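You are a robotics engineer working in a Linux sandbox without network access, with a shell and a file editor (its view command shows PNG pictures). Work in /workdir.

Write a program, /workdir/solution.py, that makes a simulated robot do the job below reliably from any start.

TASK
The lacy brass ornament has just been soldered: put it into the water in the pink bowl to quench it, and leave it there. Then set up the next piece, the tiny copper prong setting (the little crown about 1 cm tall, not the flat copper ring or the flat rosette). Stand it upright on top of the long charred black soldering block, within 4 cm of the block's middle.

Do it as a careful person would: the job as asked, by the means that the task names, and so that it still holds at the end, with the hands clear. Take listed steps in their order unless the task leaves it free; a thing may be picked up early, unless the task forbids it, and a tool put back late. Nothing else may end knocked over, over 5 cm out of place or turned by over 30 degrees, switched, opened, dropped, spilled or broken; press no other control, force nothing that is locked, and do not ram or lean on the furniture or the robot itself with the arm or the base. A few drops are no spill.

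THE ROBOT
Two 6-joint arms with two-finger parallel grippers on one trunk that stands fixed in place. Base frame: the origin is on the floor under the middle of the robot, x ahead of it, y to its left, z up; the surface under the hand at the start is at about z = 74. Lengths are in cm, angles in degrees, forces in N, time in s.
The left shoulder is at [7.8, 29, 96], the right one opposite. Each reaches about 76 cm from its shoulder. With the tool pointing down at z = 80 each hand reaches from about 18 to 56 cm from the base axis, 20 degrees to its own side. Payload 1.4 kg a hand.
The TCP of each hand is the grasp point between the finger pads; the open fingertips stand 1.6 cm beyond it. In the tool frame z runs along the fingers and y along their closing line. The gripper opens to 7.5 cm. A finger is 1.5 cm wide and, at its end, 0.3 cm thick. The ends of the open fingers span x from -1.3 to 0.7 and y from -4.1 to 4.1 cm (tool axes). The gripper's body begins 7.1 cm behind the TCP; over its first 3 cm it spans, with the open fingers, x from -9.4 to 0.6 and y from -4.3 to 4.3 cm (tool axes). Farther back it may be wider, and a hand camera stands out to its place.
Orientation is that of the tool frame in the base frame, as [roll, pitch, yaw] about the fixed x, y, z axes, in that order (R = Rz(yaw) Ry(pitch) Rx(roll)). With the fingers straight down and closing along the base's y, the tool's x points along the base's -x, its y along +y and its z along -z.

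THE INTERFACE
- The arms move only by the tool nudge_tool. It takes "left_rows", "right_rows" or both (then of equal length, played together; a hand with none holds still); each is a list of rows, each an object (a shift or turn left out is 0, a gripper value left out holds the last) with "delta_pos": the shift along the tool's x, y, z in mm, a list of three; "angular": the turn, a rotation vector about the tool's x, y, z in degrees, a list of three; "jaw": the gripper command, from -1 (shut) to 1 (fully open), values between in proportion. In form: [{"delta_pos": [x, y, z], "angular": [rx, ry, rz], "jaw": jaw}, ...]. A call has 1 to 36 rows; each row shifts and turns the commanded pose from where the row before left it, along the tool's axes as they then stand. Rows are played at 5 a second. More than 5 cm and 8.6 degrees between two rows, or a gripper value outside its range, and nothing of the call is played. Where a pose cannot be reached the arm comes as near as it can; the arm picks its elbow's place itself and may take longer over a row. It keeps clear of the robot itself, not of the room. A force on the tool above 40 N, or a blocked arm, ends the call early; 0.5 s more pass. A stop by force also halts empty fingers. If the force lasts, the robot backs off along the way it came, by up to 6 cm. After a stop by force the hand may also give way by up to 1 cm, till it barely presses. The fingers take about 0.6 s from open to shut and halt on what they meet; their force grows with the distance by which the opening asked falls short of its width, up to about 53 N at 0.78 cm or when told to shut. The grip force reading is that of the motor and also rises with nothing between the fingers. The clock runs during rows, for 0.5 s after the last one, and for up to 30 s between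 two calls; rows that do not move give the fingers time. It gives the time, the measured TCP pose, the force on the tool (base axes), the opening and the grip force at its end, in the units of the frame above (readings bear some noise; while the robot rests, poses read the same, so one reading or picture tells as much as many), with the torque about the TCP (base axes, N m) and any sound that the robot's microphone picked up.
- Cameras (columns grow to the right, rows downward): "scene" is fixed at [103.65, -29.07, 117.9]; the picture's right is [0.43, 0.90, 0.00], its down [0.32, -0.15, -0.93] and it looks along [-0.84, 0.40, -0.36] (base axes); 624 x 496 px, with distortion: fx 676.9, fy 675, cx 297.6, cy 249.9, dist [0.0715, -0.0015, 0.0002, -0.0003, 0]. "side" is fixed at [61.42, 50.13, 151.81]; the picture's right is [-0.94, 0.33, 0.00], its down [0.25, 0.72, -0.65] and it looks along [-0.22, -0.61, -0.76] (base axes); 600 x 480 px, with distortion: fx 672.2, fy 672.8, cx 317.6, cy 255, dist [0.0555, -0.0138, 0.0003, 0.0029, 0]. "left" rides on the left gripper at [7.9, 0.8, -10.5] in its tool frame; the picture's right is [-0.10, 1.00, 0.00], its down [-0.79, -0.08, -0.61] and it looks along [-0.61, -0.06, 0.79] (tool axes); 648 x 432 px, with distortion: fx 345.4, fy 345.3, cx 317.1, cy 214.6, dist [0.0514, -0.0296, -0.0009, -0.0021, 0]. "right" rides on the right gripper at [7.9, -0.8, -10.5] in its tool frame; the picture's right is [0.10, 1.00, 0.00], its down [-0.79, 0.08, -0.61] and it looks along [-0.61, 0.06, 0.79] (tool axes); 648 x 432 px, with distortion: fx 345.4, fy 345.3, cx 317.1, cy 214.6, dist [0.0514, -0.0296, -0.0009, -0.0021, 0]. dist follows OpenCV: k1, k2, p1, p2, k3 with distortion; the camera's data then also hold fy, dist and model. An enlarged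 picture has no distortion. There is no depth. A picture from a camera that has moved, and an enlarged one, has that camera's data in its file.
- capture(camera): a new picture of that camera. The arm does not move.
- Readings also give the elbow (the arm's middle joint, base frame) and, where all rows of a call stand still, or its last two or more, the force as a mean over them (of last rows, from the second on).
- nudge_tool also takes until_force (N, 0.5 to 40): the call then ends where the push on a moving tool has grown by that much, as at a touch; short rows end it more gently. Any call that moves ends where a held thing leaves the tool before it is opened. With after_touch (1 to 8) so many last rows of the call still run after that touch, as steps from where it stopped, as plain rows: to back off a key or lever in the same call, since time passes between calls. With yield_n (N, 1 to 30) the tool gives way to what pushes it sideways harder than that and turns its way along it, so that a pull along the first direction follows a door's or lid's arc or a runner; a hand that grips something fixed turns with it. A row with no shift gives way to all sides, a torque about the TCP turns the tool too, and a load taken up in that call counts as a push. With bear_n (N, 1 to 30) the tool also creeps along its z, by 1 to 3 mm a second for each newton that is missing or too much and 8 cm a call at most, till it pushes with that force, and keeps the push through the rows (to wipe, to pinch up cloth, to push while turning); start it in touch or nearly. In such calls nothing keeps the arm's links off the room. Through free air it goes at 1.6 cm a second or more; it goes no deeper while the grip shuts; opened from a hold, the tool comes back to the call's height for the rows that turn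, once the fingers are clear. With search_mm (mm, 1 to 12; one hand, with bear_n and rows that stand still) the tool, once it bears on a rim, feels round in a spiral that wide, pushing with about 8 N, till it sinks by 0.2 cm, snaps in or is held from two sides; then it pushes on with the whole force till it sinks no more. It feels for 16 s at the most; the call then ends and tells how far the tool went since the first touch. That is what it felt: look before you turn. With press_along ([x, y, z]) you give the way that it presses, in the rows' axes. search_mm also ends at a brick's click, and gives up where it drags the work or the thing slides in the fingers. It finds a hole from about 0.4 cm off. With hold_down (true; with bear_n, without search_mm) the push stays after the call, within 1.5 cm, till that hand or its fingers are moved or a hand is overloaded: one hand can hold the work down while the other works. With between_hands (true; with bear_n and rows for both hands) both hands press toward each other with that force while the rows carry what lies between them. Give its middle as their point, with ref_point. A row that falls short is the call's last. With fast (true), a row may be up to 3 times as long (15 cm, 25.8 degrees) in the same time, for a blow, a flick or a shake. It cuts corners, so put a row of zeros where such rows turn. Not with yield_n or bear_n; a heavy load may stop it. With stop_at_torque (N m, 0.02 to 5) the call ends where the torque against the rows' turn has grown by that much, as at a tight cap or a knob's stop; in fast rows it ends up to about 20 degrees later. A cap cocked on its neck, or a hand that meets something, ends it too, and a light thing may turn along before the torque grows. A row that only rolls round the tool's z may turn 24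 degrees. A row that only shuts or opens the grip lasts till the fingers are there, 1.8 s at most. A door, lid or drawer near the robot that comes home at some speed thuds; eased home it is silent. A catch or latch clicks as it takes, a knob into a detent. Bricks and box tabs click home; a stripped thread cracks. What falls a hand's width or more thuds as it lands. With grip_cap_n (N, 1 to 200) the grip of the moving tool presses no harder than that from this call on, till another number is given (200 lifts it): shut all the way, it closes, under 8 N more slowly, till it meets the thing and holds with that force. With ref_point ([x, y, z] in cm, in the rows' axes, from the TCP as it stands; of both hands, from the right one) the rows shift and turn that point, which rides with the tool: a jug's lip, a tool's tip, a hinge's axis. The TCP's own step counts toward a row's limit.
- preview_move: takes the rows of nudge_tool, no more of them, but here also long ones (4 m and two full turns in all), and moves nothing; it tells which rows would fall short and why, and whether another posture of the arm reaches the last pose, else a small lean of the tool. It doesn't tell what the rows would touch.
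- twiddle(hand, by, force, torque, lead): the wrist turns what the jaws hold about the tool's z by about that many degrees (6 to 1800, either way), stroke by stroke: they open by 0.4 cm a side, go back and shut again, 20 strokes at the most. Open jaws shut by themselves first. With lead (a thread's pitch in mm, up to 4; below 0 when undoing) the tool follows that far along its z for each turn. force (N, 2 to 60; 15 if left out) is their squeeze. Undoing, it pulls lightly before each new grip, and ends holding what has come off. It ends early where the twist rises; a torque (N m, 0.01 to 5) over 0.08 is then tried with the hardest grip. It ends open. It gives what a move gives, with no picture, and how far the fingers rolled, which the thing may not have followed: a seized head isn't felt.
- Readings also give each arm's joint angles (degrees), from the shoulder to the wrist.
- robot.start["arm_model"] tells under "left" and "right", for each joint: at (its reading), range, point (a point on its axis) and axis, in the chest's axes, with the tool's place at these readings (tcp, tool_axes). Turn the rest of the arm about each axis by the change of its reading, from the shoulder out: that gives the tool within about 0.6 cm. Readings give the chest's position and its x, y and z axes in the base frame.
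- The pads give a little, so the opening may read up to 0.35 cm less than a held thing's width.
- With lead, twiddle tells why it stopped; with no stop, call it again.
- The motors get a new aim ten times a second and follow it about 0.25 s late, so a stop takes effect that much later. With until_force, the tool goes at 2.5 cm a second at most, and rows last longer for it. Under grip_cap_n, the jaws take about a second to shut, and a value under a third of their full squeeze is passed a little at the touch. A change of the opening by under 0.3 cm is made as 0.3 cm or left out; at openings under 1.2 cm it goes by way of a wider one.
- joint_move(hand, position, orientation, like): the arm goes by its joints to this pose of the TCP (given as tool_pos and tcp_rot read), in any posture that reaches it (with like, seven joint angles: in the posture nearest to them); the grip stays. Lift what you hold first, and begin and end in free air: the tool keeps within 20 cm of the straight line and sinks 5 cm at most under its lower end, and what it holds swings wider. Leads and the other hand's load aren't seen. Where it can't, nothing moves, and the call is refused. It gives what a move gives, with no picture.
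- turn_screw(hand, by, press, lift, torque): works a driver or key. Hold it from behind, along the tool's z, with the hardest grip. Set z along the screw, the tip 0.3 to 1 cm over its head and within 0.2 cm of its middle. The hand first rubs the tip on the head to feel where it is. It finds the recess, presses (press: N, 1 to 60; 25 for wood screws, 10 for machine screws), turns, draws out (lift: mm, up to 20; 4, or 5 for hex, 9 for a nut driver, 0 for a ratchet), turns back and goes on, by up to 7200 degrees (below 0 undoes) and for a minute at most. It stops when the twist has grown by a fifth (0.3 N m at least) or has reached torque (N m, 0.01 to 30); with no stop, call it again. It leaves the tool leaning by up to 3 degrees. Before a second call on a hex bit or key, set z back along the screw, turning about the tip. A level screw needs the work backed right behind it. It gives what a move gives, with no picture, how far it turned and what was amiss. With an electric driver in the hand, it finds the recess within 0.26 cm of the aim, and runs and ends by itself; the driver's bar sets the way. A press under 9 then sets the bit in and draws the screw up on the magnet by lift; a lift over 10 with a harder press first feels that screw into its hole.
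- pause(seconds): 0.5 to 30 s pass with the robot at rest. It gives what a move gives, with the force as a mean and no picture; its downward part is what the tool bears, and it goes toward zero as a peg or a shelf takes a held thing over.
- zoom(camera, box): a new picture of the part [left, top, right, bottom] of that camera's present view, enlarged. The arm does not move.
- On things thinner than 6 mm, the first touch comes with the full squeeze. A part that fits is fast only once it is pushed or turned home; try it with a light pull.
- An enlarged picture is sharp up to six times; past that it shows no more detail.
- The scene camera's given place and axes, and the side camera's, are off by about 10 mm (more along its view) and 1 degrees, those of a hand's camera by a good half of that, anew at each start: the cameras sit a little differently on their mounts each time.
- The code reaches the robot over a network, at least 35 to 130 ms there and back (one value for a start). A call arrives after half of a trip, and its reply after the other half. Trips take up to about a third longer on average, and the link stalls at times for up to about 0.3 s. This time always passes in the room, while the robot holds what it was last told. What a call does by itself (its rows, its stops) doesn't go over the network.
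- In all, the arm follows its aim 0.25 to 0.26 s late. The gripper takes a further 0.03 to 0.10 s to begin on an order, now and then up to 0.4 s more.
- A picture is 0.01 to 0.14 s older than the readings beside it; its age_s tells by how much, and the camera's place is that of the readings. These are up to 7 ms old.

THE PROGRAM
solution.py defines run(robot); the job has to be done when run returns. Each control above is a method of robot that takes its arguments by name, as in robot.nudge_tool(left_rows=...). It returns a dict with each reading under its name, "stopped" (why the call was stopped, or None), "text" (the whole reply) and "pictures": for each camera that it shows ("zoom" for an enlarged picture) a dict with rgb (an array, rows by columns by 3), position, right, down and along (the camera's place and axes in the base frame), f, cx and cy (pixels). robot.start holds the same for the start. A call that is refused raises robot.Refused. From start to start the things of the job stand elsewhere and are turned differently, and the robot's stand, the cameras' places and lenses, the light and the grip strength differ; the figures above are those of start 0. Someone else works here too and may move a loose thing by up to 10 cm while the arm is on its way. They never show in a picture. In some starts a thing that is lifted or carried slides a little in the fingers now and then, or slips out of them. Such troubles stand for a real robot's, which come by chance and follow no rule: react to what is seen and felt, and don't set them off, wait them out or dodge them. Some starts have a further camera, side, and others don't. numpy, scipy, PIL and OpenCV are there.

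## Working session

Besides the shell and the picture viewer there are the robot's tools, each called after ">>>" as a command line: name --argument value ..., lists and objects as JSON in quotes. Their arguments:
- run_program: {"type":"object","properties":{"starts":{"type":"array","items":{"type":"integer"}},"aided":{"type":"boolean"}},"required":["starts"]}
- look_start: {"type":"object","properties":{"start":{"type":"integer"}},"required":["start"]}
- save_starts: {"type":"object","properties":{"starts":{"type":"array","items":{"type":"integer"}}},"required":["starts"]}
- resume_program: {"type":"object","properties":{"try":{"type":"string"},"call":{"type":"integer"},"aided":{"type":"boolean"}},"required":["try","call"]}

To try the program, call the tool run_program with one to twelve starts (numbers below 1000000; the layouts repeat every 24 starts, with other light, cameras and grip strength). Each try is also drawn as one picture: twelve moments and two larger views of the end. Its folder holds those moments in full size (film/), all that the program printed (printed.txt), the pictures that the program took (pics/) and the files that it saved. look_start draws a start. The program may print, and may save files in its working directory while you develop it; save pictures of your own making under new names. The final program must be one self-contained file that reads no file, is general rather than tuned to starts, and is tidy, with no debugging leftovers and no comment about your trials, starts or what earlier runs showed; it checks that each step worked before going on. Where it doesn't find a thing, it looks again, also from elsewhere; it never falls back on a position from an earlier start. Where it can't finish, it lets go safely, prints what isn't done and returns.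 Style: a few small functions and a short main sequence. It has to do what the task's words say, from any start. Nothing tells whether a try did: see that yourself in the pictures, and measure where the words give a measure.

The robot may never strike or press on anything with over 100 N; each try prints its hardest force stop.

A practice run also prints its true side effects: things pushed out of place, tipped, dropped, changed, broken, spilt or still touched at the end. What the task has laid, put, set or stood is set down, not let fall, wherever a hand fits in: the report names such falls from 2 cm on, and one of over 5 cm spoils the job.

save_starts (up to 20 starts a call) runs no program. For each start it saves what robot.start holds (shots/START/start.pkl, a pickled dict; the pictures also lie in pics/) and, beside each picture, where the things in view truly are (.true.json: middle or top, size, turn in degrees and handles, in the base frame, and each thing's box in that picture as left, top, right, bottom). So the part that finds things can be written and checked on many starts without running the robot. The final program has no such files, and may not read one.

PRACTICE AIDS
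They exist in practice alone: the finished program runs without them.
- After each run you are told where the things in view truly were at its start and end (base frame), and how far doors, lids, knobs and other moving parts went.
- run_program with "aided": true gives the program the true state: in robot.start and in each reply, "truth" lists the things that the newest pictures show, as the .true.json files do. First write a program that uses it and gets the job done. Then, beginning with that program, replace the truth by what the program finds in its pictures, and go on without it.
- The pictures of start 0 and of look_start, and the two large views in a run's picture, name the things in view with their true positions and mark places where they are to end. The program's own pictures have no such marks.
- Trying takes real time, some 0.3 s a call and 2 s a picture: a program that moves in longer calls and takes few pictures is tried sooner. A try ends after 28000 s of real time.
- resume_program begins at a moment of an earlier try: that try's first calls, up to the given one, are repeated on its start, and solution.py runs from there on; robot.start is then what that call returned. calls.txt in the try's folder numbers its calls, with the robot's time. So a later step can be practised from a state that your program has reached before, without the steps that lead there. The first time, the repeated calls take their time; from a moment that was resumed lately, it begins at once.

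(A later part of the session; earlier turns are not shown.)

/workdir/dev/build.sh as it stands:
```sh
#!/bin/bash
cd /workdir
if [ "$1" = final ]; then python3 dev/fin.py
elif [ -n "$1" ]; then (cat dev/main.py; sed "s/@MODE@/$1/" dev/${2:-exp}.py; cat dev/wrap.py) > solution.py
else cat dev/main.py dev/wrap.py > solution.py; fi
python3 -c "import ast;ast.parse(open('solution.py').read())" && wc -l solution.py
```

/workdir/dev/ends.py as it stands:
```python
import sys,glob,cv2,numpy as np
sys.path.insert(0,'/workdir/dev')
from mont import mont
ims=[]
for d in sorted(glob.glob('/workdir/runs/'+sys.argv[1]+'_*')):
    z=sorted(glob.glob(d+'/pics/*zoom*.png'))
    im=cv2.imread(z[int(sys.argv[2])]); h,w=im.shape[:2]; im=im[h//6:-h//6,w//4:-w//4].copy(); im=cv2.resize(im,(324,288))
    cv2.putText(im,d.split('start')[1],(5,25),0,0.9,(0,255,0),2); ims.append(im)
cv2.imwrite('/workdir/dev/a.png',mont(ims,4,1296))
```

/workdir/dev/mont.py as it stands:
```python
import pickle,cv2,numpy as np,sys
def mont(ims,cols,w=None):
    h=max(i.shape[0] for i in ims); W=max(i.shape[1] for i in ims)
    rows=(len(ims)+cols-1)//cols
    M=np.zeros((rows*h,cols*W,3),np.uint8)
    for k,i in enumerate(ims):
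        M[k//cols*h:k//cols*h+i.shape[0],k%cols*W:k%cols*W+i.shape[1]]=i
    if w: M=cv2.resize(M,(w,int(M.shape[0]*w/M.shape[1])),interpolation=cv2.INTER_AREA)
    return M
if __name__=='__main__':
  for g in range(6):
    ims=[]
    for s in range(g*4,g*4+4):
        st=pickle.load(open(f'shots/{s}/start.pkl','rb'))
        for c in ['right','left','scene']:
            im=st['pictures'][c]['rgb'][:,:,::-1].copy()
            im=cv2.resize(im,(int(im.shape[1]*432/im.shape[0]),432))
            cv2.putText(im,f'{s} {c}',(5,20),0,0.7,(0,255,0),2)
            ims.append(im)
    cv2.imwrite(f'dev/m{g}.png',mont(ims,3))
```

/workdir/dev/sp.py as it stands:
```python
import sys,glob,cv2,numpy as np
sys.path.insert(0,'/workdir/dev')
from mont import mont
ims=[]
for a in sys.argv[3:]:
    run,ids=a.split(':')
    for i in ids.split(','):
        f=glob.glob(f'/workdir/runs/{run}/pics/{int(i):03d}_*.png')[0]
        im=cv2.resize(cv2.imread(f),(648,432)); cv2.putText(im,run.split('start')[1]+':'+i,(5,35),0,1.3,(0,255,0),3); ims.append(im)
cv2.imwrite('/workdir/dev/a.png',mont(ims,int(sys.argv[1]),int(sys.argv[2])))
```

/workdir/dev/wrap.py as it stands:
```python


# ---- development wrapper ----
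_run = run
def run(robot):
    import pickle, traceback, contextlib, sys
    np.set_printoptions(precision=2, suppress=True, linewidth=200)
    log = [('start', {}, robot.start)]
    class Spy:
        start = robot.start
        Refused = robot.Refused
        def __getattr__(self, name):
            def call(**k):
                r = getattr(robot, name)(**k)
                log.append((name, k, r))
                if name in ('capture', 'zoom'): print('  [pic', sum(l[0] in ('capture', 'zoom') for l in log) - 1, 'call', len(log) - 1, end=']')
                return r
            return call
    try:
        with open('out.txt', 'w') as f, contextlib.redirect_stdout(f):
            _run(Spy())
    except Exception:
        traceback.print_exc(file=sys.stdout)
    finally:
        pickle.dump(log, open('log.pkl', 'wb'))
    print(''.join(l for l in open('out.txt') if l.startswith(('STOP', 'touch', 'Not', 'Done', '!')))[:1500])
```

>>> run_program --starts '[112,113,114,115,116,117,118,119,120,121,122,123]'

```text
start 112: the program ran to its end; ended at 185 s after 146 calls; force stops 0; side effects: none; picture: runs/031_start112/film.png
truly, at the start (base frame, cm): brass filigree ornament middle [40.4, -4.1, 78.2], turned -90.0 degrees; pink quench bowl middle [54.0, -8.0, 76.8], turned -90.0 degrees; copper prong setting middle [58.9, 3.9, 74.4], turned -163.0 degrees; charred soldering block middle [38.6, 6.8, 76.1], turned -90.0 degrees; round wooden block middle [35.3, -12.5, 78.1], turned -90.0 degrees; flux brush middle [28.7, -6.4, 76.8], turned -91.0 degrees; copper halo ring middle [28.5, -17.8, 74.1], turned -90.0 degrees; flux dish middle [28.9, -8.6, 75.5], turned -90.0 degrees; sooted clay tile middle [33.9, 7.4, 74.4], turned -90.0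 degrees; steel binding wire middle [34.0, -21.0, 74.0], turned -90.0 degrees; chain nose pliers handle middle [28.4, -26.7, 74.5], turned to 0.0 degrees (shut 0.0, open 35.0); chain nose pliers middle [31.2, -26.6, 74.5], turned -90.0 degrees; jump ring middle [36.5, -25.2, 74.0], turned -90.0 degrees; broken black tile middle [43.7, 9.8, 74.4], turned -90.0 degrees; bent copper strip middle [34.6, -29.9, 74.0], turned -90.0 degrees; tiny copper rosette middle [48.5, -18.1, 74.1], turned -90.0 degrees
truly, at the end (base frame, cm): brass filigree ornament middle [53.8, -8.6, 75.3], turned -149.0 degrees; pink quench bowl middle [54.0, -8.1, 76.8], turned -90.0 degrees; copper prong setting middle [39.3, 6.1, 77.8], turned -125.0 degrees; charred soldering block middle [38.7, 6.8, 76.1], turned -90.0 degrees; solder chip middle [40.2, 1.5, 77.4], turned 21.0 degrees; solder chip middle [40.0, 1.0, 77.4], turned 58.0 degrees; solder chip middle [40.6, 1.4, 77.4], turned -90.0 degrees; sooted clay tile middle [33.9, 7.4, 74.4], turned -90.0 degrees; solder chip middle [40.5, 0.6, 77.4], turned -16.0 degrees; solder chip middle [40.8, 0.7, 77.4], turned -53.0 degrees; broken black tile middle [43.7, 9.8, 74.4], turned -90.0 degrees; chain nose pliers middle [31.2, -26.6, 74.5], turned -90.0 degrees; chain nose pliers handle middle [28.4, -26.7, 74.5], turned to 0.0 degrees (shut 0.0, open 35.0); bent copper strip middle [34.6, -29.9, 74.0], turned -90.0 degrees; fine copper wire middle [34.2, -38.3, 74.0], turned -90.0 degrees; bright copper wire middle [36.2, -36.4, 74.2], turned -90.0 degrees
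truly, parts that move: chain nose pliers handle turns from 0 (shut) to 35 (open) degrees: 0 at the start, 0 to 0 on the way, 0 at the end; blue lined tool drawer slides from 0 (shut) to 330 (open) mm: 0 at the start, 0 to 0 on the way, 0 at the end
Done: the ornament lies in the water and the crown stands on the block.

start 113: the program ran to its end; ended at 169 s after 139 calls; force stops 0; side effects: none; picture: runs/031_start113/film.png
truly, at the start (base frame, cm): brass filigree ornament middle [35.7, -4.9, 78.2], turned -98.0 degrees; pink quench bowl middle [49.0, -8.0, 76.8], turned -90.0 degrees; copper prong setting middle [49.5, 17.2, 74.4], turned -47.0 degrees; charred soldering block middle [33.6, 6.8, 76.1], turned -90.0 degrees; round wooden block middle [30.3, -12.5, 78.1], turned -90.0 degrees; flux brush middle [23.7, -6.4, 76.8], turned -91.0 degrees; flux dish middle [23.9, -8.6, 75.5], turned -90.0 degrees; sooted clay tile middle [28.9, 7.4, 74.4], turned -90.0 degrees; steel binding wire middle [29.1, -21.0, 74.0], turned -90.0 degrees; copper halo ring middle [23.5, -17.8, 74.1], turned -90.0 degrees; broken black tile middle [38.7, 9.8, 74.4], turned -90.0 degrees; tiny copper rosette middle [43.5, -18.1, 74.1], turned -90.0 degrees; jump ring middle [31.5, -25.2, 74.0], turned -90.0 degrees; chain nose pliers handle middle [23.4, -26.7, 74.5], turned to 0.0 degrees (shut 0.0, open 35.0); bent wire snippet middle [33.9, -27.7, 74.0], turned -90.0 degrees; chain nose pliers middle [26.2, -26.6, 74.5], turned -90.0 degrees
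truly, at the end (base frame, cm): brass filigree ornament middle [48.4, -8.7, 75.3], turned -146.0 degrees; pink quench bowl middle [49.0, -8.0, 76.8], turned -90.0 degrees; copper prong setting middle [33.6, 6.3, 77.8], turned -40.0 degrees; charred soldering block middle [33.6, 6.7, 76.1], turned -90.0 degrees; solder chip middle [35.2, 1.5, 77.4], turned 21.0 degrees; solder chip middle [35.6, 1.4, 77.4], turned -90.0 degrees; solder chip middle [35.0, 1.0, 77.4], turned 58.0 degrees; solder chip middle [35.8, 0.7, 77.4], turned -53.0 degrees; solder chip middle [35.5, 0.5, 77.4], turned -16.0 degrees; sooted clay tile middle [28.9, 7.4, 74.4], turned -90.0 degrees; broken black tile middle [38.7, 9.8, 74.4], turned -90.0 degrees; bright copper wire middle [31.2, -36.4, 74.2], turned -90.0 degrees; chain nose pliers middle [26.2, -26.6, 74.5], turned -90.0 degrees; brass square middle [31.6, -34.4, 74.0], turned -90.0 degrees; clay crucible middle [35.5, -38.2, 75.4], turned -98.0 degrees; bent copper strip middle [29.7, -29.9, 74.0], turned -90.0 degrees
truly, parts that move: chain nose pliers handle turns from 0 (shut) to 35 (open) degrees: 0 at the start, 0 to 0 on the way, 0 at the end
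Done: the ornament lies in the water and the crown stands on the block.

start 114: the program ran to its end; ended at 170 s after 136 calls; force stops 0; side effects: none; picture: runs/031_start114/film.png
truly, at the start (base frame, cm): brass filigree ornament middle [35.4, -9.1, 78.2], turned -90.0 degrees; pink quench bowl middle [49.0, -13.0, 76.8], turned -90.0 degrees; copper prong setting middle [52.9, 14.6, 74.4], turned -169.0 degrees; charred soldering block middle [33.6, 1.8, 76.1], turned -90.0 degrees; round wooden block middle [30.3, -17.5, 78.1], turned -90.0 degrees; flux brush middle [23.7, -11.4, 76.8], turned -91.0 degrees; flux dish middle [23.9, -13.6, 75.5], turned -90.0 degrees; sooted clay tile middle [28.9, 2.4, 74.4], turned -90.0 degrees; broken black tile middle [38.7, 4.8, 74.4], turned -90.0 degrees; copper halo ring middle [23.5, -22.8, 74.1], turned -90.0 degrees; steel binding wire middle [29.0, -26.0, 74.0], turned -90.0 degrees; jump ring middle [31.5, -30.2, 74.0], turned -90.0 degrees; tiny copper rosette middle [43.5, -23.1, 74.1], turned -90.0 degrees; chain nose pliers handle middle [23.4, -31.7, 74.5], turned to 0.0 degrees (shut 0.0, open 35.0); chain nose pliers middle [26.2, -31.6, 74.5], turned -90.0 degrees; bent wire snippet middle [33.9, -32.7, 74.0], turned -90.0 degrees
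truly, at the end (base frame, cm): brass filigree ornament middle [48.6, -13.4, 75.3], turned -151.0 degrees; pink quench bowl middle [49.0, -13.0, 76.8], turned -90.0 degrees; copper prong setting middle [33.5, 1.7, 77.8], turned 134.0 degrees; charred soldering block middle [33.6, 1.7, 76.1], turned -90.0 degrees; broken black tile middle [38.7, 4.8, 74.4], turned -90.0 degrees; solder chip middle [35.1, -3.5, 77.4], turned 21.0 degrees; solder chip middle [35.5, -3.6, 77.4], turned -90.0 degrees; solder chip middle [34.9, -4.0, 77.4], turned 58.0 degrees; sooted clay tile middle [28.9, 2.4, 74.4], turned -90.0 degrees; solder chip middle [35.7, -4.3, 77.4], turned -53.0 degrees; solder chip middle [35.4, -4.5, 77.4], turned -16.0 degrees; chain nose pliers middle [26.2, -31.6, 74.5], turned -90.0 degrees; bent copper strip middle [29.6, -34.9, 74.0], turned -90.0 degrees; chain nose pliers handle middle [23.4, -31.7, 74.5], turned to 0.0 degrees (shut 0.0, open 35.0); jump ring middle [31.5, -30.2, 74.0], turned -90.0 degrees; bent wire snippet middle [33.9, -32.7, 74.0], turned -90.0 degrees
truly, parts that move: chain nose pliers handle turns from 0 (shut) to 35 (open) degrees: 0 at the start, 0 to 0 on the way, 0 at the end; steel tweezers leaf turns from 0 (shut) to 5 (open) degrees: -0 at the start, -0 to -0 on the way, -0 at the end; blue lined tool drawer slides from 0 (shut) to 330 (open) mm: 0 at the start, 0 to 0 on the way, 0 at the end
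Done: the ornament lies in the water and the crown stands on the block.

start 115: the program ran to its end; ended at 348 s after 285 calls; force stops 1, the hardest at 40 N; side effects: none; picture: runs/031_start115/film.png
truly, at the start (base frame, cm): brass filigree ornament middle [35.4, -9.1, 78.2], turned -90.0 degrees; pink quench bowl middle [49.0, -13.0, 76.8], turned -90.0 degrees; copper prong setting middle [59.0, 9.7, 74.4], turned 22.0 degrees; charred soldering block middle [33.6, 1.8, 76.1], turned -90.0 degrees; round wooden block middle [30.3, -17.5, 78.1], turned -90.0 degrees; flux brush middle [23.7, -11.4, 76.8], turned -91.0 degrees; flux dish middle [23.9, -13.6, 75.5], turned -90.0 degrees; sooted clay tile middle [28.9, 2.4, 74.4], turned -90.0 degrees; copper halo ring middle [23.5, -22.8, 74.1], turned -90.0 degrees; steel binding wire middle [29.0, -26.0, 74.0], turned -90.0 degrees; broken black tile middle [38.7, 4.8, 74.4], turned -90.0 degrees; jump ring middle [31.5, -30.2, 74.0], turned -90.0 degrees; chain nose pliers handle middle [23.4, -31.7, 74.5], turned to 0.0 degrees (shut 0.0, open 35.0); tiny copper rosette middle [43.5, -23.1, 74.1], turned -90.0 degrees; chain nose pliers middle [26.2, -31.6, 74.5], turned -90.0 degrees; bent wire snippet middle [33.9, -32.7, 74.0], turned -90.0 degrees
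truly, at the end (base frame, cm): brass filigree ornament middle [48.6, -13.4, 75.3], turned -154.0 degrees; pink quench bowl middle [49.0, -13.0, 76.8], turned -90.0 degrees; copper prong setting middle [33.3, 1.8, 77.8], turned -56.0 degrees; charred soldering block middle [33.6, 1.7, 76.1], turned -90.0 degrees; broken black tile middle [38.7, 4.8, 74.4], turned -90.0 degrees; solder chip middle [35.2, -3.5, 77.4], turned 21.0 degrees; solder chip middle [35.5, -3.6, 77.4], turned -90.0 degrees; chain nose pliers middle [26.2, -31.6, 74.5], turned -90.0 degrees; solder chip middle [35.0, -4.0, 77.4], turned 58.0 degrees; solder chip middle [35.8, -4.3, 77.4], turned -53.0 degrees; bent copper strip middle [29.6, -34.9, 74.0], turned -90.0 degrees; sooted clay tile middle [28.9, 2.4, 74.4], turned -90.0 degrees; chain nose pliers handle middle [23.4, -31.7, 74.5], turned to 0.0 degrees (shut 0.0, open 35.0); jump ring middle [31.5, -30.2, 74.0], turned -90.0 degrees; bent wire snippet middle [33.9, -32.7, 74.0], turned -90.0 degrees; brass square middle [31.6, -39.4, 74.0], turned -90.0 degrees
truly, parts that move: chain nose pliers handle turns from 0 (shut) to 35 (open) degrees: 0 at the start, 0 to 0 on the way, 0 at the end; blue lined tool drawer slides from 0 (shut) to 330 (open) mm: 0 at the start, 0 to 0 on the way, 0 at the end; steel tweezers leaf turns from 0 (shut) to 5 (open) degrees: -0 at the start, -0 to -0 on the way, -0 at the end; soldering tweezers leaf turns from 0 (shut) to 2 (open) degrees: -0 at the start, -0 to -0 on the way, -0 at the end
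Done: the ornament lies in the water and the crown stands on the block.

start 116: the program ran to its end; ended at 213 s after 167 calls; force stops 0; side effects: none; picture: runs/031_start116/film.png
truly, at the start (base frame, cm): brass filigree ornament middle [40.4, -4.1, 78.2], turned -90.0 degrees; pink quench bowl middle [54.0, -8.0, 76.8], turned -90.0 degrees; copper prong setting middle [58.3, 14.9, 74.4], turned 45.0 degrees; charred soldering block middle [38.6, 6.8, 76.1], turned -90.0 degrees; round wooden block middle [35.3, -12.5, 78.1], turned -90.0 degrees; flux brush middle [28.7, -6.4, 76.8], turned -91.0 degrees; flux dish middle [28.9, -8.6, 75.5], turned -90.0 degrees; copper halo ring middle [28.5, -17.8, 74.1], turned -90.0 degrees; sooted clay tile middle [33.9, 7.4, 74.4], turned -90.0 degrees; steel binding wire middle [34.0, -21.0, 74.0], turned -90.0 degrees; broken black tile middle [43.7, 9.8, 74.4], turned -90.0 degrees; jump ring middle [36.5, -25.2, 74.0], turned -90.0 degrees; chain nose pliers handle middle [28.4, -26.7, 74.5], turned to 0.0 degrees (shut 0.0, open 35.0); chain nose pliers middle [31.2, -26.6, 74.5], turned -90.0 degrees; bent wire snippet middle [38.9, -27.7, 74.0], turned -90.0 degrees; tiny copper rosette middle [48.5, -18.1, 74.1], turned -90.0 degrees
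truly, at the end (base frame, cm): brass filigree ornament middle [53.7, -8.3, 75.3], turned -150.0 degrees; pink quench bowl middle [54.0, -8.0, 76.8], turned -90.0 degrees; copper prong setting middle [39.0, 6.6, 77.8], turned 53.0 degrees; charred soldering block middle [38.6, 6.7, 76.1], turned -90.0 degrees; solder chip middle [40.2, 1.5, 77.4], turned 21.0 degrees; solder chip middle [40.5, 1.4, 77.4], turned -90.0 degrees; solder chip middle [40.0, 1.0, 77.4], turned 58.0 degrees; sooted clay tile middle [33.9, 7.4, 74.4], turned -90.0 degrees; solder chip middle [40.5, 0.5, 77.4], turned -16.0 degrees; solder chip middle [40.8, 0.7, 77.4], turned -53.0 degrees; chain nose pliers middle [31.2, -26.6, 74.5], turned -90.0 degrees; broken black tile middle [43.7, 9.8, 74.4], turned -90.0 degrees; chain nose pliers handle middle [28.4, -26.7, 74.5], turned to 0.0 degrees (shut 0.0, open 35.0); fine copper wire middle [34.2, -38.3, 74.0], turned -90.0 degrees; bent copper strip middle [34.6, -29.9, 74.0], turned -90.0 degrees; bright copper wire middle [36.2, -36.4, 74.2], turned -90.0 degrees
truly, parts that move: chain nose pliers handle turns from 0 (shut) to 35 (open) degrees: 0 at the start, 0 to 0 on the way, 0 at the end; blue lined tool drawer slides from 0 (shut) to 330 (open) mm: 0 at the start, 0 to 0 on the way, 0 at the end
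Done: the ornament lies in the water and the crown stands on the block.

start 117: the program ran to its end; ended at 196 s after 160 calls; force stops 0; side effects: none; picture: runs/031_start117/film.png
truly, at the start (base frame, cm): brass filigree ornament middle [35.4, -4.1, 78.2], turned -90.0 degrees; pink quench bowl middle [49.0, -8.0, 76.8], turned -90.0 degrees; copper prong setting middle [59.0, 6.1, 74.4], turned 4.0 degrees; charred soldering block middle [33.6, 6.8, 76.1], turned -90.0 degrees; round wooden block middle [30.3, -12.5, 78.1], turned -90.0 degrees; flux brush middle [23.7, -6.4, 76.8], turned -91.0 degrees; flux dish middle [23.9, -8.6, 75.5], turned -90.0 degrees; steel binding wire middle [29.0, -21.0, 74.0], turned -90.0 degrees; copper halo ring middle [23.5, -17.8, 74.1], turned -90.0 degrees; jump ring middle [31.5, -25.2, 74.0], turned -90.0 degrees; sooted clay tile middle [28.9, 7.4, 74.4], turned -90.0 degrees; tiny copper rosette middle [43.5, -18.1, 74.1], turned -90.0 degrees; chain nose pliers handle middle [23.4, -26.7, 74.5], turned to 0.0 degrees (shut 0.0, open 35.0); chain nose pliers middle [26.2, -26.6, 74.5], turned -90.0 degrees; bent wire snippet middle [33.9, -27.7, 74.0], turned -90.0 degrees; bent copper strip middle [29.6, -29.9, 74.0], turned -90.0 degrees
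truly, at the end (base frame, cm): brass filigree ornament middle [48.7, -8.7, 75.3], turned -148.0 degrees; pink quench bowl middle [49.0, -8.0, 76.8], turned -90.0 degrees; copper prong setting middle [34.3, 5.8, 77.8], turned -41.0 degrees; charred soldering block middle [33.7, 6.8, 76.1], turned -90.0 degrees; solder chip middle [35.2, 1.5, 77.4], turned 21.0 degrees; solder chip middle [35.6, 1.4, 77.4], turned -90.0 degrees; solder chip middle [35.0, 1.0, 77.4], turned 58.0 degrees; solder chip middle [35.8, 0.7, 77.4], turned -53.0 degrees; solder chip middle [35.5, 0.6, 77.4], turned -16.0 degrees; sooted clay tile middle [28.9, 7.4, 74.4], turned -90.0 degrees; broken black tile middle [38.7, 9.8, 74.4], turned -90.0 degrees; bright copper wire middle [31.2, -36.4, 74.2], turned -90.0 degrees; clay crucible middle [35.5, -38.2, 75.4], turned -98.0 degrees; chain nose pliers middle [26.2, -26.6, 74.5], turned -90.0 degrees; brass square middle [31.6, -34.4, 74.0], turned -90.0 degrees; fine copper wire middle [29.2, -38.3, 74.0], turned -90.0 degrees
truly, parts that move: chain nose pliers handle turns from 0 (shut) to 35 (open) degrees: 0 at the start, 0 to 0 on the way, 0 at the end; blue lined tool drawer slides from 0 (shut) to 330 (open) mm: 0 at the start, 0 to 0 on the way, 0 at the end
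Done: the ornament lies in the water and the crown stands on the block.

start 118: the program ran to its end; ended at 168 s after 134 calls; force stops 0; side effects: none; picture: runs/031_start118/film.png
truly, at the start (base frame, cm): brass filigree ornament middle [35.4, -9.1, 78.2], turned -90.0 degrees; pink quench bowl middle [49.0, -13.0, 76.8], turned -90.0 degrees; copper prong setting middle [48.3, 6.6, 74.4], turned -88.0 degrees; charred soldering block middle [33.6, 1.8, 76.1], turned -90.0 degrees; round wooden block middle [30.3, -17.5, 78.1], turned -90.0 degrees; flux brush middle [23.7, -11.4, 76.8], turned -91.0 degrees; flux dish middle [23.9, -13.6, 75.5], turned -90.0 degrees; sooted clay tile middle [28.9, 2.4, 74.4], turned -90.0 degrees; copper halo ring middle [23.5, -22.8, 74.1], turned -90.0 degrees; steel binding wire middle [29.0, -26.0, 74.0], turned -90.0 degrees; broken black tile middle [38.7, 4.8, 74.4], turned -90.0 degrees; jump ring middle [31.5, -30.2, 74.0], turned -90.0 degrees; chain nose pliers handle middle [23.4, -31.7, 74.5], turned to 0.0 degrees (shut 0.0, open 35.0); tiny copper rosette middle [43.5, -23.1, 74.1], turned -90.0 degrees; chain nose pliers middle [26.2, -31.6, 74.5], turned -90.0 degrees; bent wire snippet middle [33.9, -32.7, 74.0], turned -90.0 degrees
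truly, at the end (base frame, cm): brass filigree ornament middle [48.7, -13.5, 75.3], turned -149.0 degrees; pink quench bowl middle [49.0, -13.0, 76.8], turned -90.0 degrees; copper prong setting middle [33.9, 2.1, 77.8], turned -136.0 degrees; charred soldering block middle [33.7, 1.8, 76.1], turned -90.0 degrees; broken black tile middle [38.7, 4.8, 74.4], turned -90.0 degrees; solder chip middle [35.2, -3.5, 77.4], turned 21.0 degrees; solder chip middle [35.6, -3.6, 77.4], turned -90.0 degrees; sooted clay tile middle [28.9, 2.4, 74.4], turned -90.0 degrees; solder chip middle [35.0, -4.0, 77.4], turned 58.0 degrees; chain nose pliers middle [26.2, -31.6, 74.5], turned -90.0 degrees; solder chip middle [35.8, -4.3, 77.4], turned -53.0 degrees; solder chip middle [35.5, -4.4, 77.4], turned -16.0 degrees; bent copper strip middle [29.6, -34.9, 74.0], turned -90.0 degrees; chain nose pliers handle middle [23.4, -31.7, 74.5], turned to 0.0 degrees (shut 0.0, open 35.0); jump ring middle [31.5, -30.2, 74.0], turned -90.0 degrees; brass square middle [31.6, -39.4, 74.0], turned -90.0 degrees
truly, parts that move: chain nose pliers handle turns from 0 (shut) to 35 (open) degrees: 0 at the start, 0 to 0 on the way, 0 at the end; blue lined tool drawer slides from 0 (shut) to 330 (open) mm: 0 at the start, 0 to 0 on the way, 0 at the end
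Done: the ornament lies in the water and the crown stands on the block.

start 119: the program ran to its end; ended at 166 s after 139 calls; force stops 0; side effects: none; picture: runs/031_start119/film.png
truly, at the start (base frame, cm): brass filigree ornament middle [35.4, -9.1, 78.2], turned 15.0 degrees; pink quench bowl middle [49.0, -13.0, 76.8], turned -90.0 degrees; copper prong setting middle [57.5, 1.5, 74.4], turned -129.0 degrees; charred soldering block middle [33.6, 1.8, 76.1], turned -90.0 degrees; round wooden block middle [30.3, -17.5, 78.1], turned -90.0 degrees; sooted clay tile middle [28.9, 2.4, 74.4], turned -90.0 degrees; steel binding wire middle [29.0, -26.0, 74.0], turned -90.0 degrees; flux brush middle [23.7, -11.4, 76.8], turned -91.0 degrees; jump ring middle [31.5, -30.2, 74.0], turned -90.0 degrees; copper halo ring middle [23.5, -22.8, 74.1], turned -90.0 degrees; tiny copper rosette middle [43.5, -23.1, 74.1], turned -90.0 degrees; flux dish middle [23.9, -13.6, 75.5], turned -90.0 degrees; broken black tile middle [38.7, 4.8, 74.4], turned -90.0 degrees; bent wire snippet middle [33.9, -32.7, 74.0], turned -90.0 degrees; fine copper wire middle [44.7, -28.0, 74.0], turned -90.0 degrees; chain nose pliers middle [26.2, -31.6, 74.5], turned -90.0 degrees
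truly, at the end (base frame, cm): brass filigree ornament middle [49.7, -13.0, 75.3], turned 27.0 degrees; pink quench bowl middle [49.0, -13.0, 76.8], turned -90.0 degrees; copper prong setting middle [34.4, 1.5, 77.8], turned -137.0 degrees; charred soldering block middle [33.6, 1.7, 76.1], turned -90.0 degrees; chain nose pliers middle [26.2, -31.6, 74.5], turned -90.0 degrees; broken black tile middle [38.7, 4.8, 74.4], turned -90.0 degrees; bent copper strip middle [29.6, -34.9, 74.0], turned -90.0 degrees; chain nose pliers handle middle [23.4, -31.7, 74.5], turned to 0.0 degrees (shut 0.0, open 35.0); solder chip middle [35.2, -3.5, 77.4], turned 21.0 degrees; solder chip middle [35.5, -3.6, 77.4], turned -90.0 degrees; solder chip middle [35.0, -4.0, 77.4], turned 58.0 degrees; sooted clay tile middle [28.9, 2.4, 74.4], turned -90.0 degrees; jump ring middle [31.5, -30.2, 74.0], turned -90.0 degrees; solder chip middle [35.8, -4.3, 77.4], turned -53.0 degrees; solder chip middle [35.5, -4.5, 77.4], turned -16.0 degrees; brass square middle [31.6, -39.4, 74.0], turned -90.0 degrees
truly, parts that move: chain nose pliers handle turns from 0 (shut) to 35 (open) degrees: 0 at the start, 0 to 0 on the way, 0 at the end; steel tweezers leaf turns from 0 (shut) to 5 (open) degrees: -0 at the start, -0 to -0 on the way, -0 at the end; blue lined tool drawer slides from 0 (shut) to 330 (open) mm: 0 at the start, 0 to 0 on the way, 0 at the end
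Done: the ornament lies in the water and the crown stands on the block.

start 120: the program ran to its end; ended at 171 s after 136 calls; force stops 0; side effects: none; picture: runs/031_start120/film.png
truly, at the start (base frame, cm): brass filigree ornament middle [40.4, -4.1, 78.2], turned -90.0 degrees; pink quench bowl middle [54.0, -8.0, 76.8], turned -90.0 degrees; copper prong setting middle [55.9, 8.8, 74.4], turned -159.0 degrees; charred soldering block middle [38.6, 6.8, 76.1], turned -90.0 degrees; round wooden block middle [35.3, -12.5, 78.1], turned -90.0 degrees; flux brush middle [28.7, -6.4, 76.8], turned -91.0 degrees; flux dish middle [28.9, -8.6, 75.5], turned -90.0 degrees; copper halo ring middle [28.5, -17.8, 74.1], turned -90.0 degrees; sooted clay tile middle [33.9, 7.4, 74.4], turned -90.0 degrees; steel binding wire middle [34.0, -21.0, 74.0], turned -90.0 degrees; broken black tile middle [43.7, 9.8, 74.4], turned -90.0 degrees; jump ring middle [36.5, -25.2, 74.0], turned -90.0 degrees; chain nose pliers handle middle [28.4, -26.7, 74.5], turned to 0.0 degrees (shut 0.0, open 35.0); chain nose pliers middle [31.2, -26.6, 74.5], turned -90.0 degrees; tiny copper rosette middle [48.5, -18.1, 74.1], turned -90.0 degrees; bent copper strip middle [34.6, -29.9, 74.0], turned -90.0 degrees
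truly, at the end (base frame, cm): brass filigree ornament middle [53.5, -8.7, 75.3], turned -148.0 degrees; pink quench bowl middle [54.0, -8.0, 76.8], turned -90.0 degrees; copper prong setting middle [38.1, 6.7, 77.8], turned 145.0 degrees; charred soldering block middle [38.6, 6.7, 76.1], turned -90.0 degrees; solder chip middle [40.2, 1.5, 77.4], turned 21.0 degrees; solder chip middle [40.0, 1.0, 77.4], turned 58.0 degrees; solder chip middle [40.6, 1.4, 77.4], turned -90.0 degrees; sooted clay tile middle [33.9, 7.4, 74.4], turned -90.0 degrees; solder chip middle [40.5, 0.5, 77.4], turned -16.0 degrees; solder chip middle [40.8, 0.7, 77.4], turned -53.0 degrees; broken black tile middle [43.7, 9.8, 74.4], turned -90.0 degrees; chain nose pliers middle [31.2, -26.6, 74.5], turned -90.0 degrees; chain nose pliers handle middle [28.4, -26.7, 74.5], turned to 0.0 degrees (shut 0.0, open 35.0); bent copper strip middle [34.6, -29.9, 74.0], turned -90.0 degrees; fine copper wire middle [34.2, -38.3, 74.0], turned -90.0 degrees; bright copper wire middle [36.2, -36.4, 74.2], turned -90.0 degrees
truly, parts that move: chain nose pliers handle turns from 0 (shut) to 35 (open) degrees: 0 at the start, 0 to 0 on the way, 0 at the end; blue lined tool drawer slides from 0 (shut) to 330 (open) mm: 0 at the start, 0 to 0 on the way, 0 at the end
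Done: the ornament lies in the water and the crown stands on the block.

start 121: the program ran to its end; ended at 220 s after 186 calls; force stops 0; side effects: none; picture: runs/031_start121/film.png
truly, at the start (base frame, cm): brass filigree ornament middle [40.4, 0.9, 78.2], turned -90.0 degrees; pink quench bowl middle [54.0, -3.0, 76.8], turned -90.0 degrees; copper prong setting middle [51.1, 8.5, 74.4], turned 119.0 degrees; charred soldering block middle [38.6, 11.8, 76.1], turned -90.0 degrees; flux brush middle [28.7, -1.4, 76.8], turned -91.0 degrees; round wooden block middle [35.3, -7.5, 78.1], turned -90.0 degrees; flux dish middle [28.9, -3.6, 75.5], turned -90.0 degrees; copper halo ring middle [28.5, -12.8, 74.1], turned -90.0 degrees; sooted clay tile middle [33.9, 12.4, 74.4], turned -90.0 degrees; broken black tile middle [43.7, 14.8, 74.4], turned -90.0 degrees; steel binding wire middle [34.0, -16.0, 74.0], turned -90.0 degrees; chain nose pliers handle middle [28.4, -21.7, 74.5], turned to 0.0 degrees (shut 0.0, open 35.0); chain nose pliers middle [31.2, -21.6, 74.5], turned -90.0 degrees; jump ring middle [36.5, -20.2, 74.0], turned -90.0 degrees; bent copper strip middle [34.6, -24.9, 74.0], turned -90.0 degrees; tiny copper rosette middle [48.5, -13.1, 74.1], turned -90.0 degrees
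truly, at the end (base frame, cm): brass filigree ornament middle [53.8, -3.0, 75.3], turned -145.0 degrees; pink quench bowl middle [54.0, -3.0, 76.8], turned -90.0 degrees; copper prong setting middle [38.8, 11.4, 77.8], turned 60.0 degrees; charred soldering block middle [38.7, 11.8, 76.1], turned -90.0 degrees; solder chip middle [40.2, 6.5, 77.4], turned 21.0 degrees; solder chip middle [40.0, 6.0, 77.4], turned 58.0 degrees; solder chip middle [40.6, 6.4, 77.4], turned -90.0 degrees; solder chip middle [40.5, 5.6, 77.4], turned -16.0 degrees; solder chip middle [40.8, 5.7, 77.4], turned -53.0 degrees; sooted clay tile middle [33.9, 12.4, 74.4], turned -90.0 degrees; flux brush middle [28.7, -1.4, 76.8], turned -91.0 degrees; broken black tile middle [43.7, 14.8, 74.4], turned -90.0 degrees; fine copper wire middle [34.2, -33.3, 74.0], turned -90.0 degrees; rusty chasing punch middle [34.4, -39.2, 74.6], turned -90.0 degrees; bright copper wire middle [36.2, -31.4, 74.2], turned -90.0 degrees; fine copper wire middle [35.1, -38.9, 74.0], turned -90.0 degrees
truly, parts that move: chain nose pliers handle turns from 0 (shut) to 35 (open) degrees: 0 at the start, 0 to 0 on the way, 0 at the end; blue lined tool drawer slides from 0 (shut) to 330 (open) mm: 0 at the start, 0 to 0 on the way, 0 at the end
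Done: the ornament lies in the water and the crown stands on the block.

start 122: the program ran to its end; ended at 208 s after 177 calls; force stops 0; side effects: none; picture: runs/031_start122/film.png
truly, at the start (base frame, cm): brass filigree ornament middle [45.4, -4.1, 78.2], turned -90.0 degrees; pink quench bowl middle [59.0, -8.0, 76.8], turned -90.0 degrees; copper prong setting middle [57.3, 8.9, 74.4], turned -136.0 degrees; charred soldering block middle [43.6, 6.8, 76.1], turned -90.0 degrees; flux brush middle [33.7, -6.4, 76.8], turned -91.0 degrees; round wooden block middle [40.3, -12.5, 78.1], turned -90.0 degrees; flux dish middle [33.9, -8.6, 75.5], turned -90.0 degrees; copper halo ring middle [33.5, -17.8, 74.1], turned -90.0 degrees; sooted clay tile middle [38.9, 7.4, 74.4], turned -90.0 degrees; steel binding wire middle [39.0, -21.0, 74.0], turned -90.0 degrees; chain nose pliers handle middle [33.4, -26.7, 74.5], turned to 0.0 degrees (shut 0.0, open 35.0); chain nose pliers middle [36.2, -26.6, 74.5], turned -90.0 degrees; jump ring middle [41.5, -25.2, 74.0], turned -90.0 degrees; broken black tile middle [48.7, 9.8, 74.4], turned -90.0 degrees; bent copper strip middle [39.6, -29.9, 74.0], turned -90.0 degrees; tiny copper rosette middle [53.5, -18.1, 74.1], turned -90.0 degrees
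truly, at the end (base frame, cm): brass filigree ornament middle [59.2, -8.4, 75.3], turned -151.0 degrees; pink quench bowl middle [59.1, -8.3, 76.8], turned -90.0 degrees; copper prong setting middle [43.6, 6.8, 77.8], turned -121.0 degrees; charred soldering block middle [43.7, 6.8, 76.1], turned -90.0 degrees; sooted clay tile middle [38.9, 7.4, 74.4], turned -90.0 degrees; solder chip middle [45.2, 1.5, 77.4], turned 21.0 degrees; solder chip middle [45.0, 1.0, 77.4], turned 58.0 degrees; solder chip middle [45.6, 1.4, 77.4], turned -90.0 degrees; solder chip middle [45.5, 0.6, 77.4], turned -16.0 degrees; solder chip middle [45.8, 0.7, 77.4], turned -53.0 degrees; flux brush middle [33.7, -6.4, 76.8], turned -91.0 degrees; chain nose pliers handle middle [33.4, -26.7, 74.5], turned to 0.0 degrees (shut 0.0, open 35.0); chain nose pliers middle [36.2, -26.6, 74.5], turned -90.0 degrees; broken black tile middle [48.7, 9.8, 74.4], turned -90.0 degrees; bent copper strip middle [39.6, -29.9, 74.0], turned -90.0 degrees; fine copper wire middle [39.2, -38.3, 74.0], turned -90.0 degrees
truly, parts that move: chain nose pliers handle turns from 0 (shut) to 35 (open) degrees: 0 at the start, 0 to 0 on the way, 0 at the end; blue lined tool drawer slides from 0 (shut) to 330 (open) mm: 0 at the start, 0 to 0 on the way, 0 at the end
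Done: the ornament lies in the water and the crown stands on the block.

start 123: the program ran to its end; ended at 161 s after 134 calls; force stops 0; side effects: none; picture: runs/031_start123/film.png
truly, at the start (base frame, cm): brass filigree ornament middle [40.4, -4.1, 78.2], turned -90.0 degrees; pink quench bowl middle [54.0, -8.0, 76.8], turned -90.0 degrees; copper prong setting middle [55.0, 9.9, 74.4], turned 176.0 degrees; charred soldering block middle [38.6, 6.8, 76.1], turned -90.0 degrees; round wooden block middle [35.3, -12.5, 78.1], turned -90.0 degrees; flux brush middle [28.7, -6.4, 76.8], turned -91.0 degrees; flux dish middle [28.9, -8.6, 75.5], turned -90.0 degrees; sooted clay tile middle [33.9, 7.4, 74.4], turned -90.0 degrees; copper halo ring middle [28.5, -17.8, 74.1], turned -90.0 degrees; steel binding wire middle [34.0, -21.0, 74.0], turned -90.0 degrees; broken black tile middle [43.7, 9.8, 74.4], turned -90.0 degrees; chain nose pliers handle middle [28.4, -26.7, 74.5], turned to 0.0 degrees (shut 0.0, open 35.0); jump ring middle [36.5, -25.2, 74.0], turned -90.0 degrees; chain nose pliers middle [31.2, -26.6, 74.5], turned -90.0 degrees; bent copper strip middle [34.6, -29.9, 74.0], turned -90.0 degrees; tiny copper rosette middle [48.5, -18.1, 74.1], turned -90.0 degrees
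truly, at the end (base frame, cm): brass filigree ornament middle [53.4, -8.5, 75.3], turned -149.0 degrees; pink quench bowl middle [54.0, -8.0, 76.8], turned -90.0 degrees; copper prong setting middle [38.3, 6.9, 77.8], turned 144.0 degrees; charred soldering block middle [38.7, 6.8, 76.1], turned -90.0 degrees; solder chip middle [40.2, 1.5, 77.4], turned 21.0 degrees; sooted clay tile middle [33.9, 7.4, 74.4], turned -90.0 degrees; solder chip middle [40.6, 1.4, 77.4], turned -90.0 degrees; solder chip middle [40.0, 1.0, 77.4], turned 58.0 degrees; solder chip middle [40.5, 0.6, 77.4], turned -16.0 degrees; solder chip middle [40.8, 0.7, 77.4], turned -53.0 degrees; broken black tile middle [43.7, 9.8, 74.4], turned -90.0 degrees; chain nose pliers middle [31.2, -26.6, 74.5], turned -90.0 degrees; chain nose pliers handle middle [28.4, -26.7, 74.5], turned to 0.0 degrees (shut 0.0, open 35.0); bent copper strip middle [34.6, -29.9, 74.0], turned -90.0 degrees; fine copper wire middle [34.2, -38.3, 74.0], turned -90.0 degrees; bright copper wire middle [36.2, -36.4, 74.2], turned -90.0 degrees
truly, parts that move: chain nose pliers handle turns from 0 (shut) to 35 (open) degrees: 0 at the start, 0 to 0 on the way, 0 at the end; blue lined tool drawer slides from 0 (shut) to 330 (open) mm: 0 at the start, 0 to 0 on the way, 0 at the end
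Done: the ornament lies in the water and the crown stands on the block.
```

```bash
cd /workdir; for s in 112 115 116 117 121 122; do echo == $s; ls runs/031_start$s/pics | grep png | grep -v ^000 | sed 's/.png//;s/_zoom/z/;s/_right/R/;s/_left/L/' | tr '\n' ' '; echo; done; python3 dev/ends.py 031 -2
```

```text
== 112
004R 007R 009R 011R 013R 015R 017z 022z 024z 028z 035z 046R 070R 072R 075R 077R 079R 084L 087L 089L 091L 093L 095L 097z 098z 103z 107z 110z 114z 125z 156L 158L 161L 163L 165L 166L 167z 170z 172L 173z 
== 115
003R 006R 008R 010R 012R 013R 015z 020z 023z 026z 032z 042R 062R 064R 066R 069R 071R 076L 078L 081L 083L 085L 086L 088z 089z 092z 094z 097z 104L 107L 110L 112L 114L 115L 117z 118z 120z 123z 127z 129z 138z 153z 181L 183L 185L 188L 190L 191L 192z 193z 196z 199z 205z 212z 220L 222L 224L 226L 228L 229L 231z 232z 234z 236z 243z 248z 257z 274z 302L 304L 307L 309L 311L 312L 313z 316z 319L 321z 
== 116
004R 007R 009R 011R 013R 015R 017z 022z 024z 027z 034z 043R 068R 070R 072R 075R 077R 082L 084L 087L 089L 091L 092L 094z 095z 096z 101z 103z 108z 116L 119L 121L 123L 125L 126L 128z 129z 133z 136z 140z 143z 153z 176L 178L 180L 182L 184L 185L 187z 190z 193L 194z 
== 117
004R 007R 009R 011R 014R 015R 017z 023z 026z 029z 037z 046R 069R 071R 073R 076R 078R 084L 087L 089L 091L 093L 094L 096z 097z 099z 102z 106z 111z 124z 144z 170L 173L 175L 177L 179L 180L 182z 184z 186L 187z 
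== 121
004R 007R 009R 011R 013R 014R 016z 022z 025z 029z 036z 045R 070R 072R 074R 076R 079R 084L 086L 089L 091L 093L 094L 096z 097z 098z 103z 108z 110z 114z 125z 137L 139L 142L 145L 147L 148L 149z 150z 153z 156z 158z 160z 171z 198L 200L 203L 205L 207L 208L 210z 212z 214L 215z 
== 122
004R 007R 009R 011R 013R 014R 016z 017z 023z 026z 030z 037z 047R 050R 073R 075R 078R 081R 083R 089L 092L 094L 096L 098L 099L 101z 102z 103z 107z 110z 114z 122L 124L 126L 129L 131L 132L 133z 134z 138z 142z 144z 147z 158z 187L 189L 192L 194L 196L 197L 198z 201z 203L 204z 
```

View /workdir/dev/a.png

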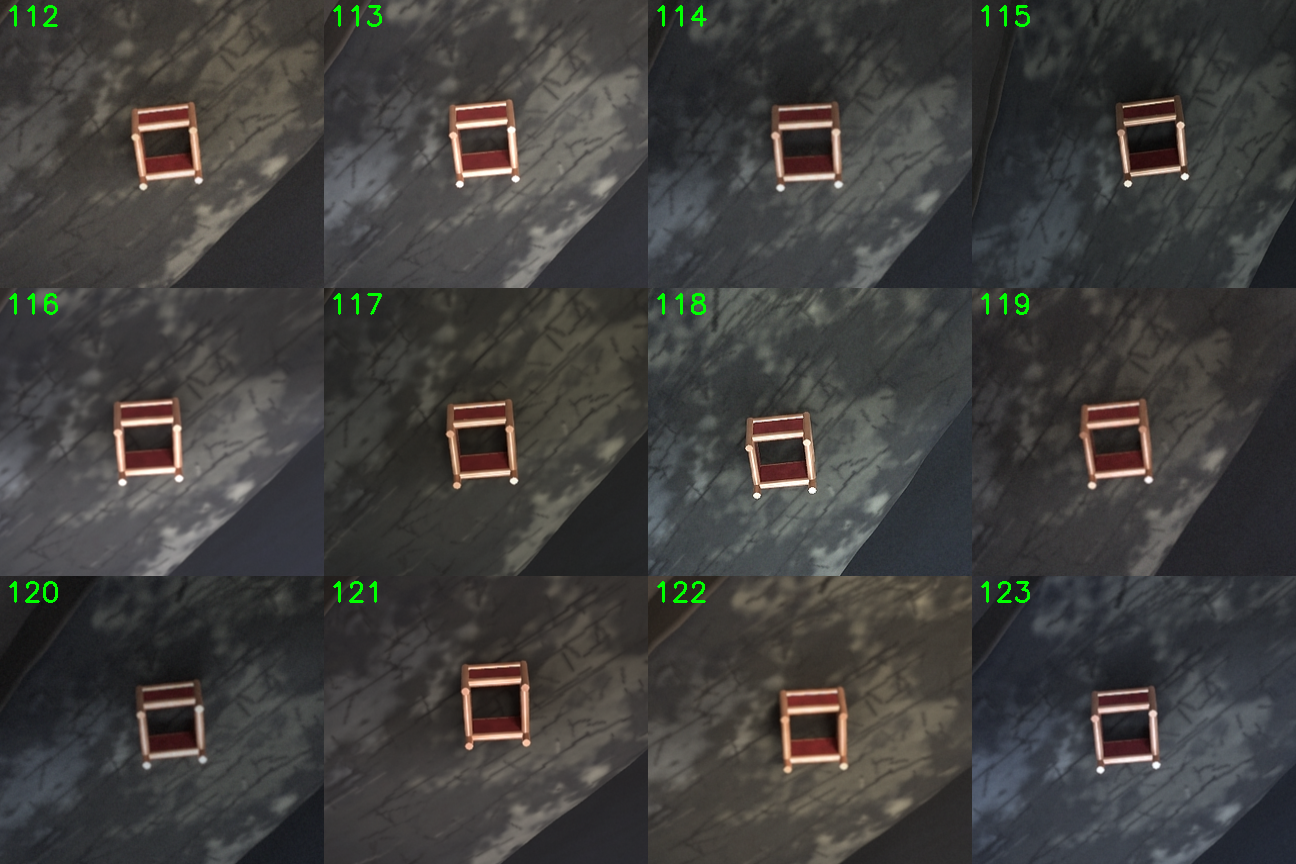

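View /workdir/runs/031_start115/film.png

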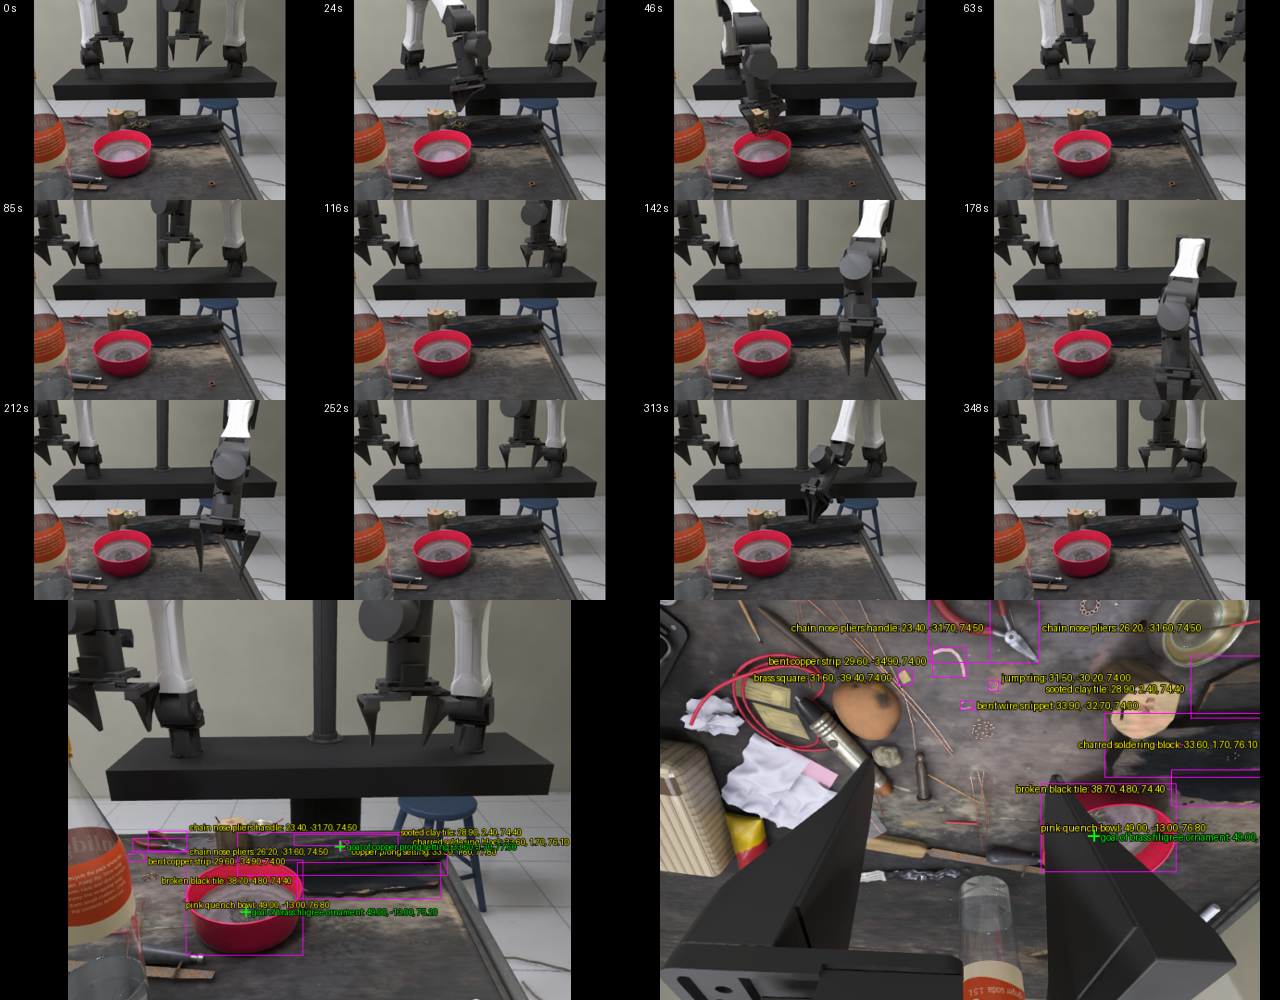

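```bash
cd /workdir; python3 dev/sp.py 6 1800 031_start115:94,97,118,129,138,153,193,196,199,205,212,232,236,243,248,257,274 031_start121:114,125,150,171 031_start122:110,114 031_start116:108; dev/build.sh
```

```text
926 solution.py
```

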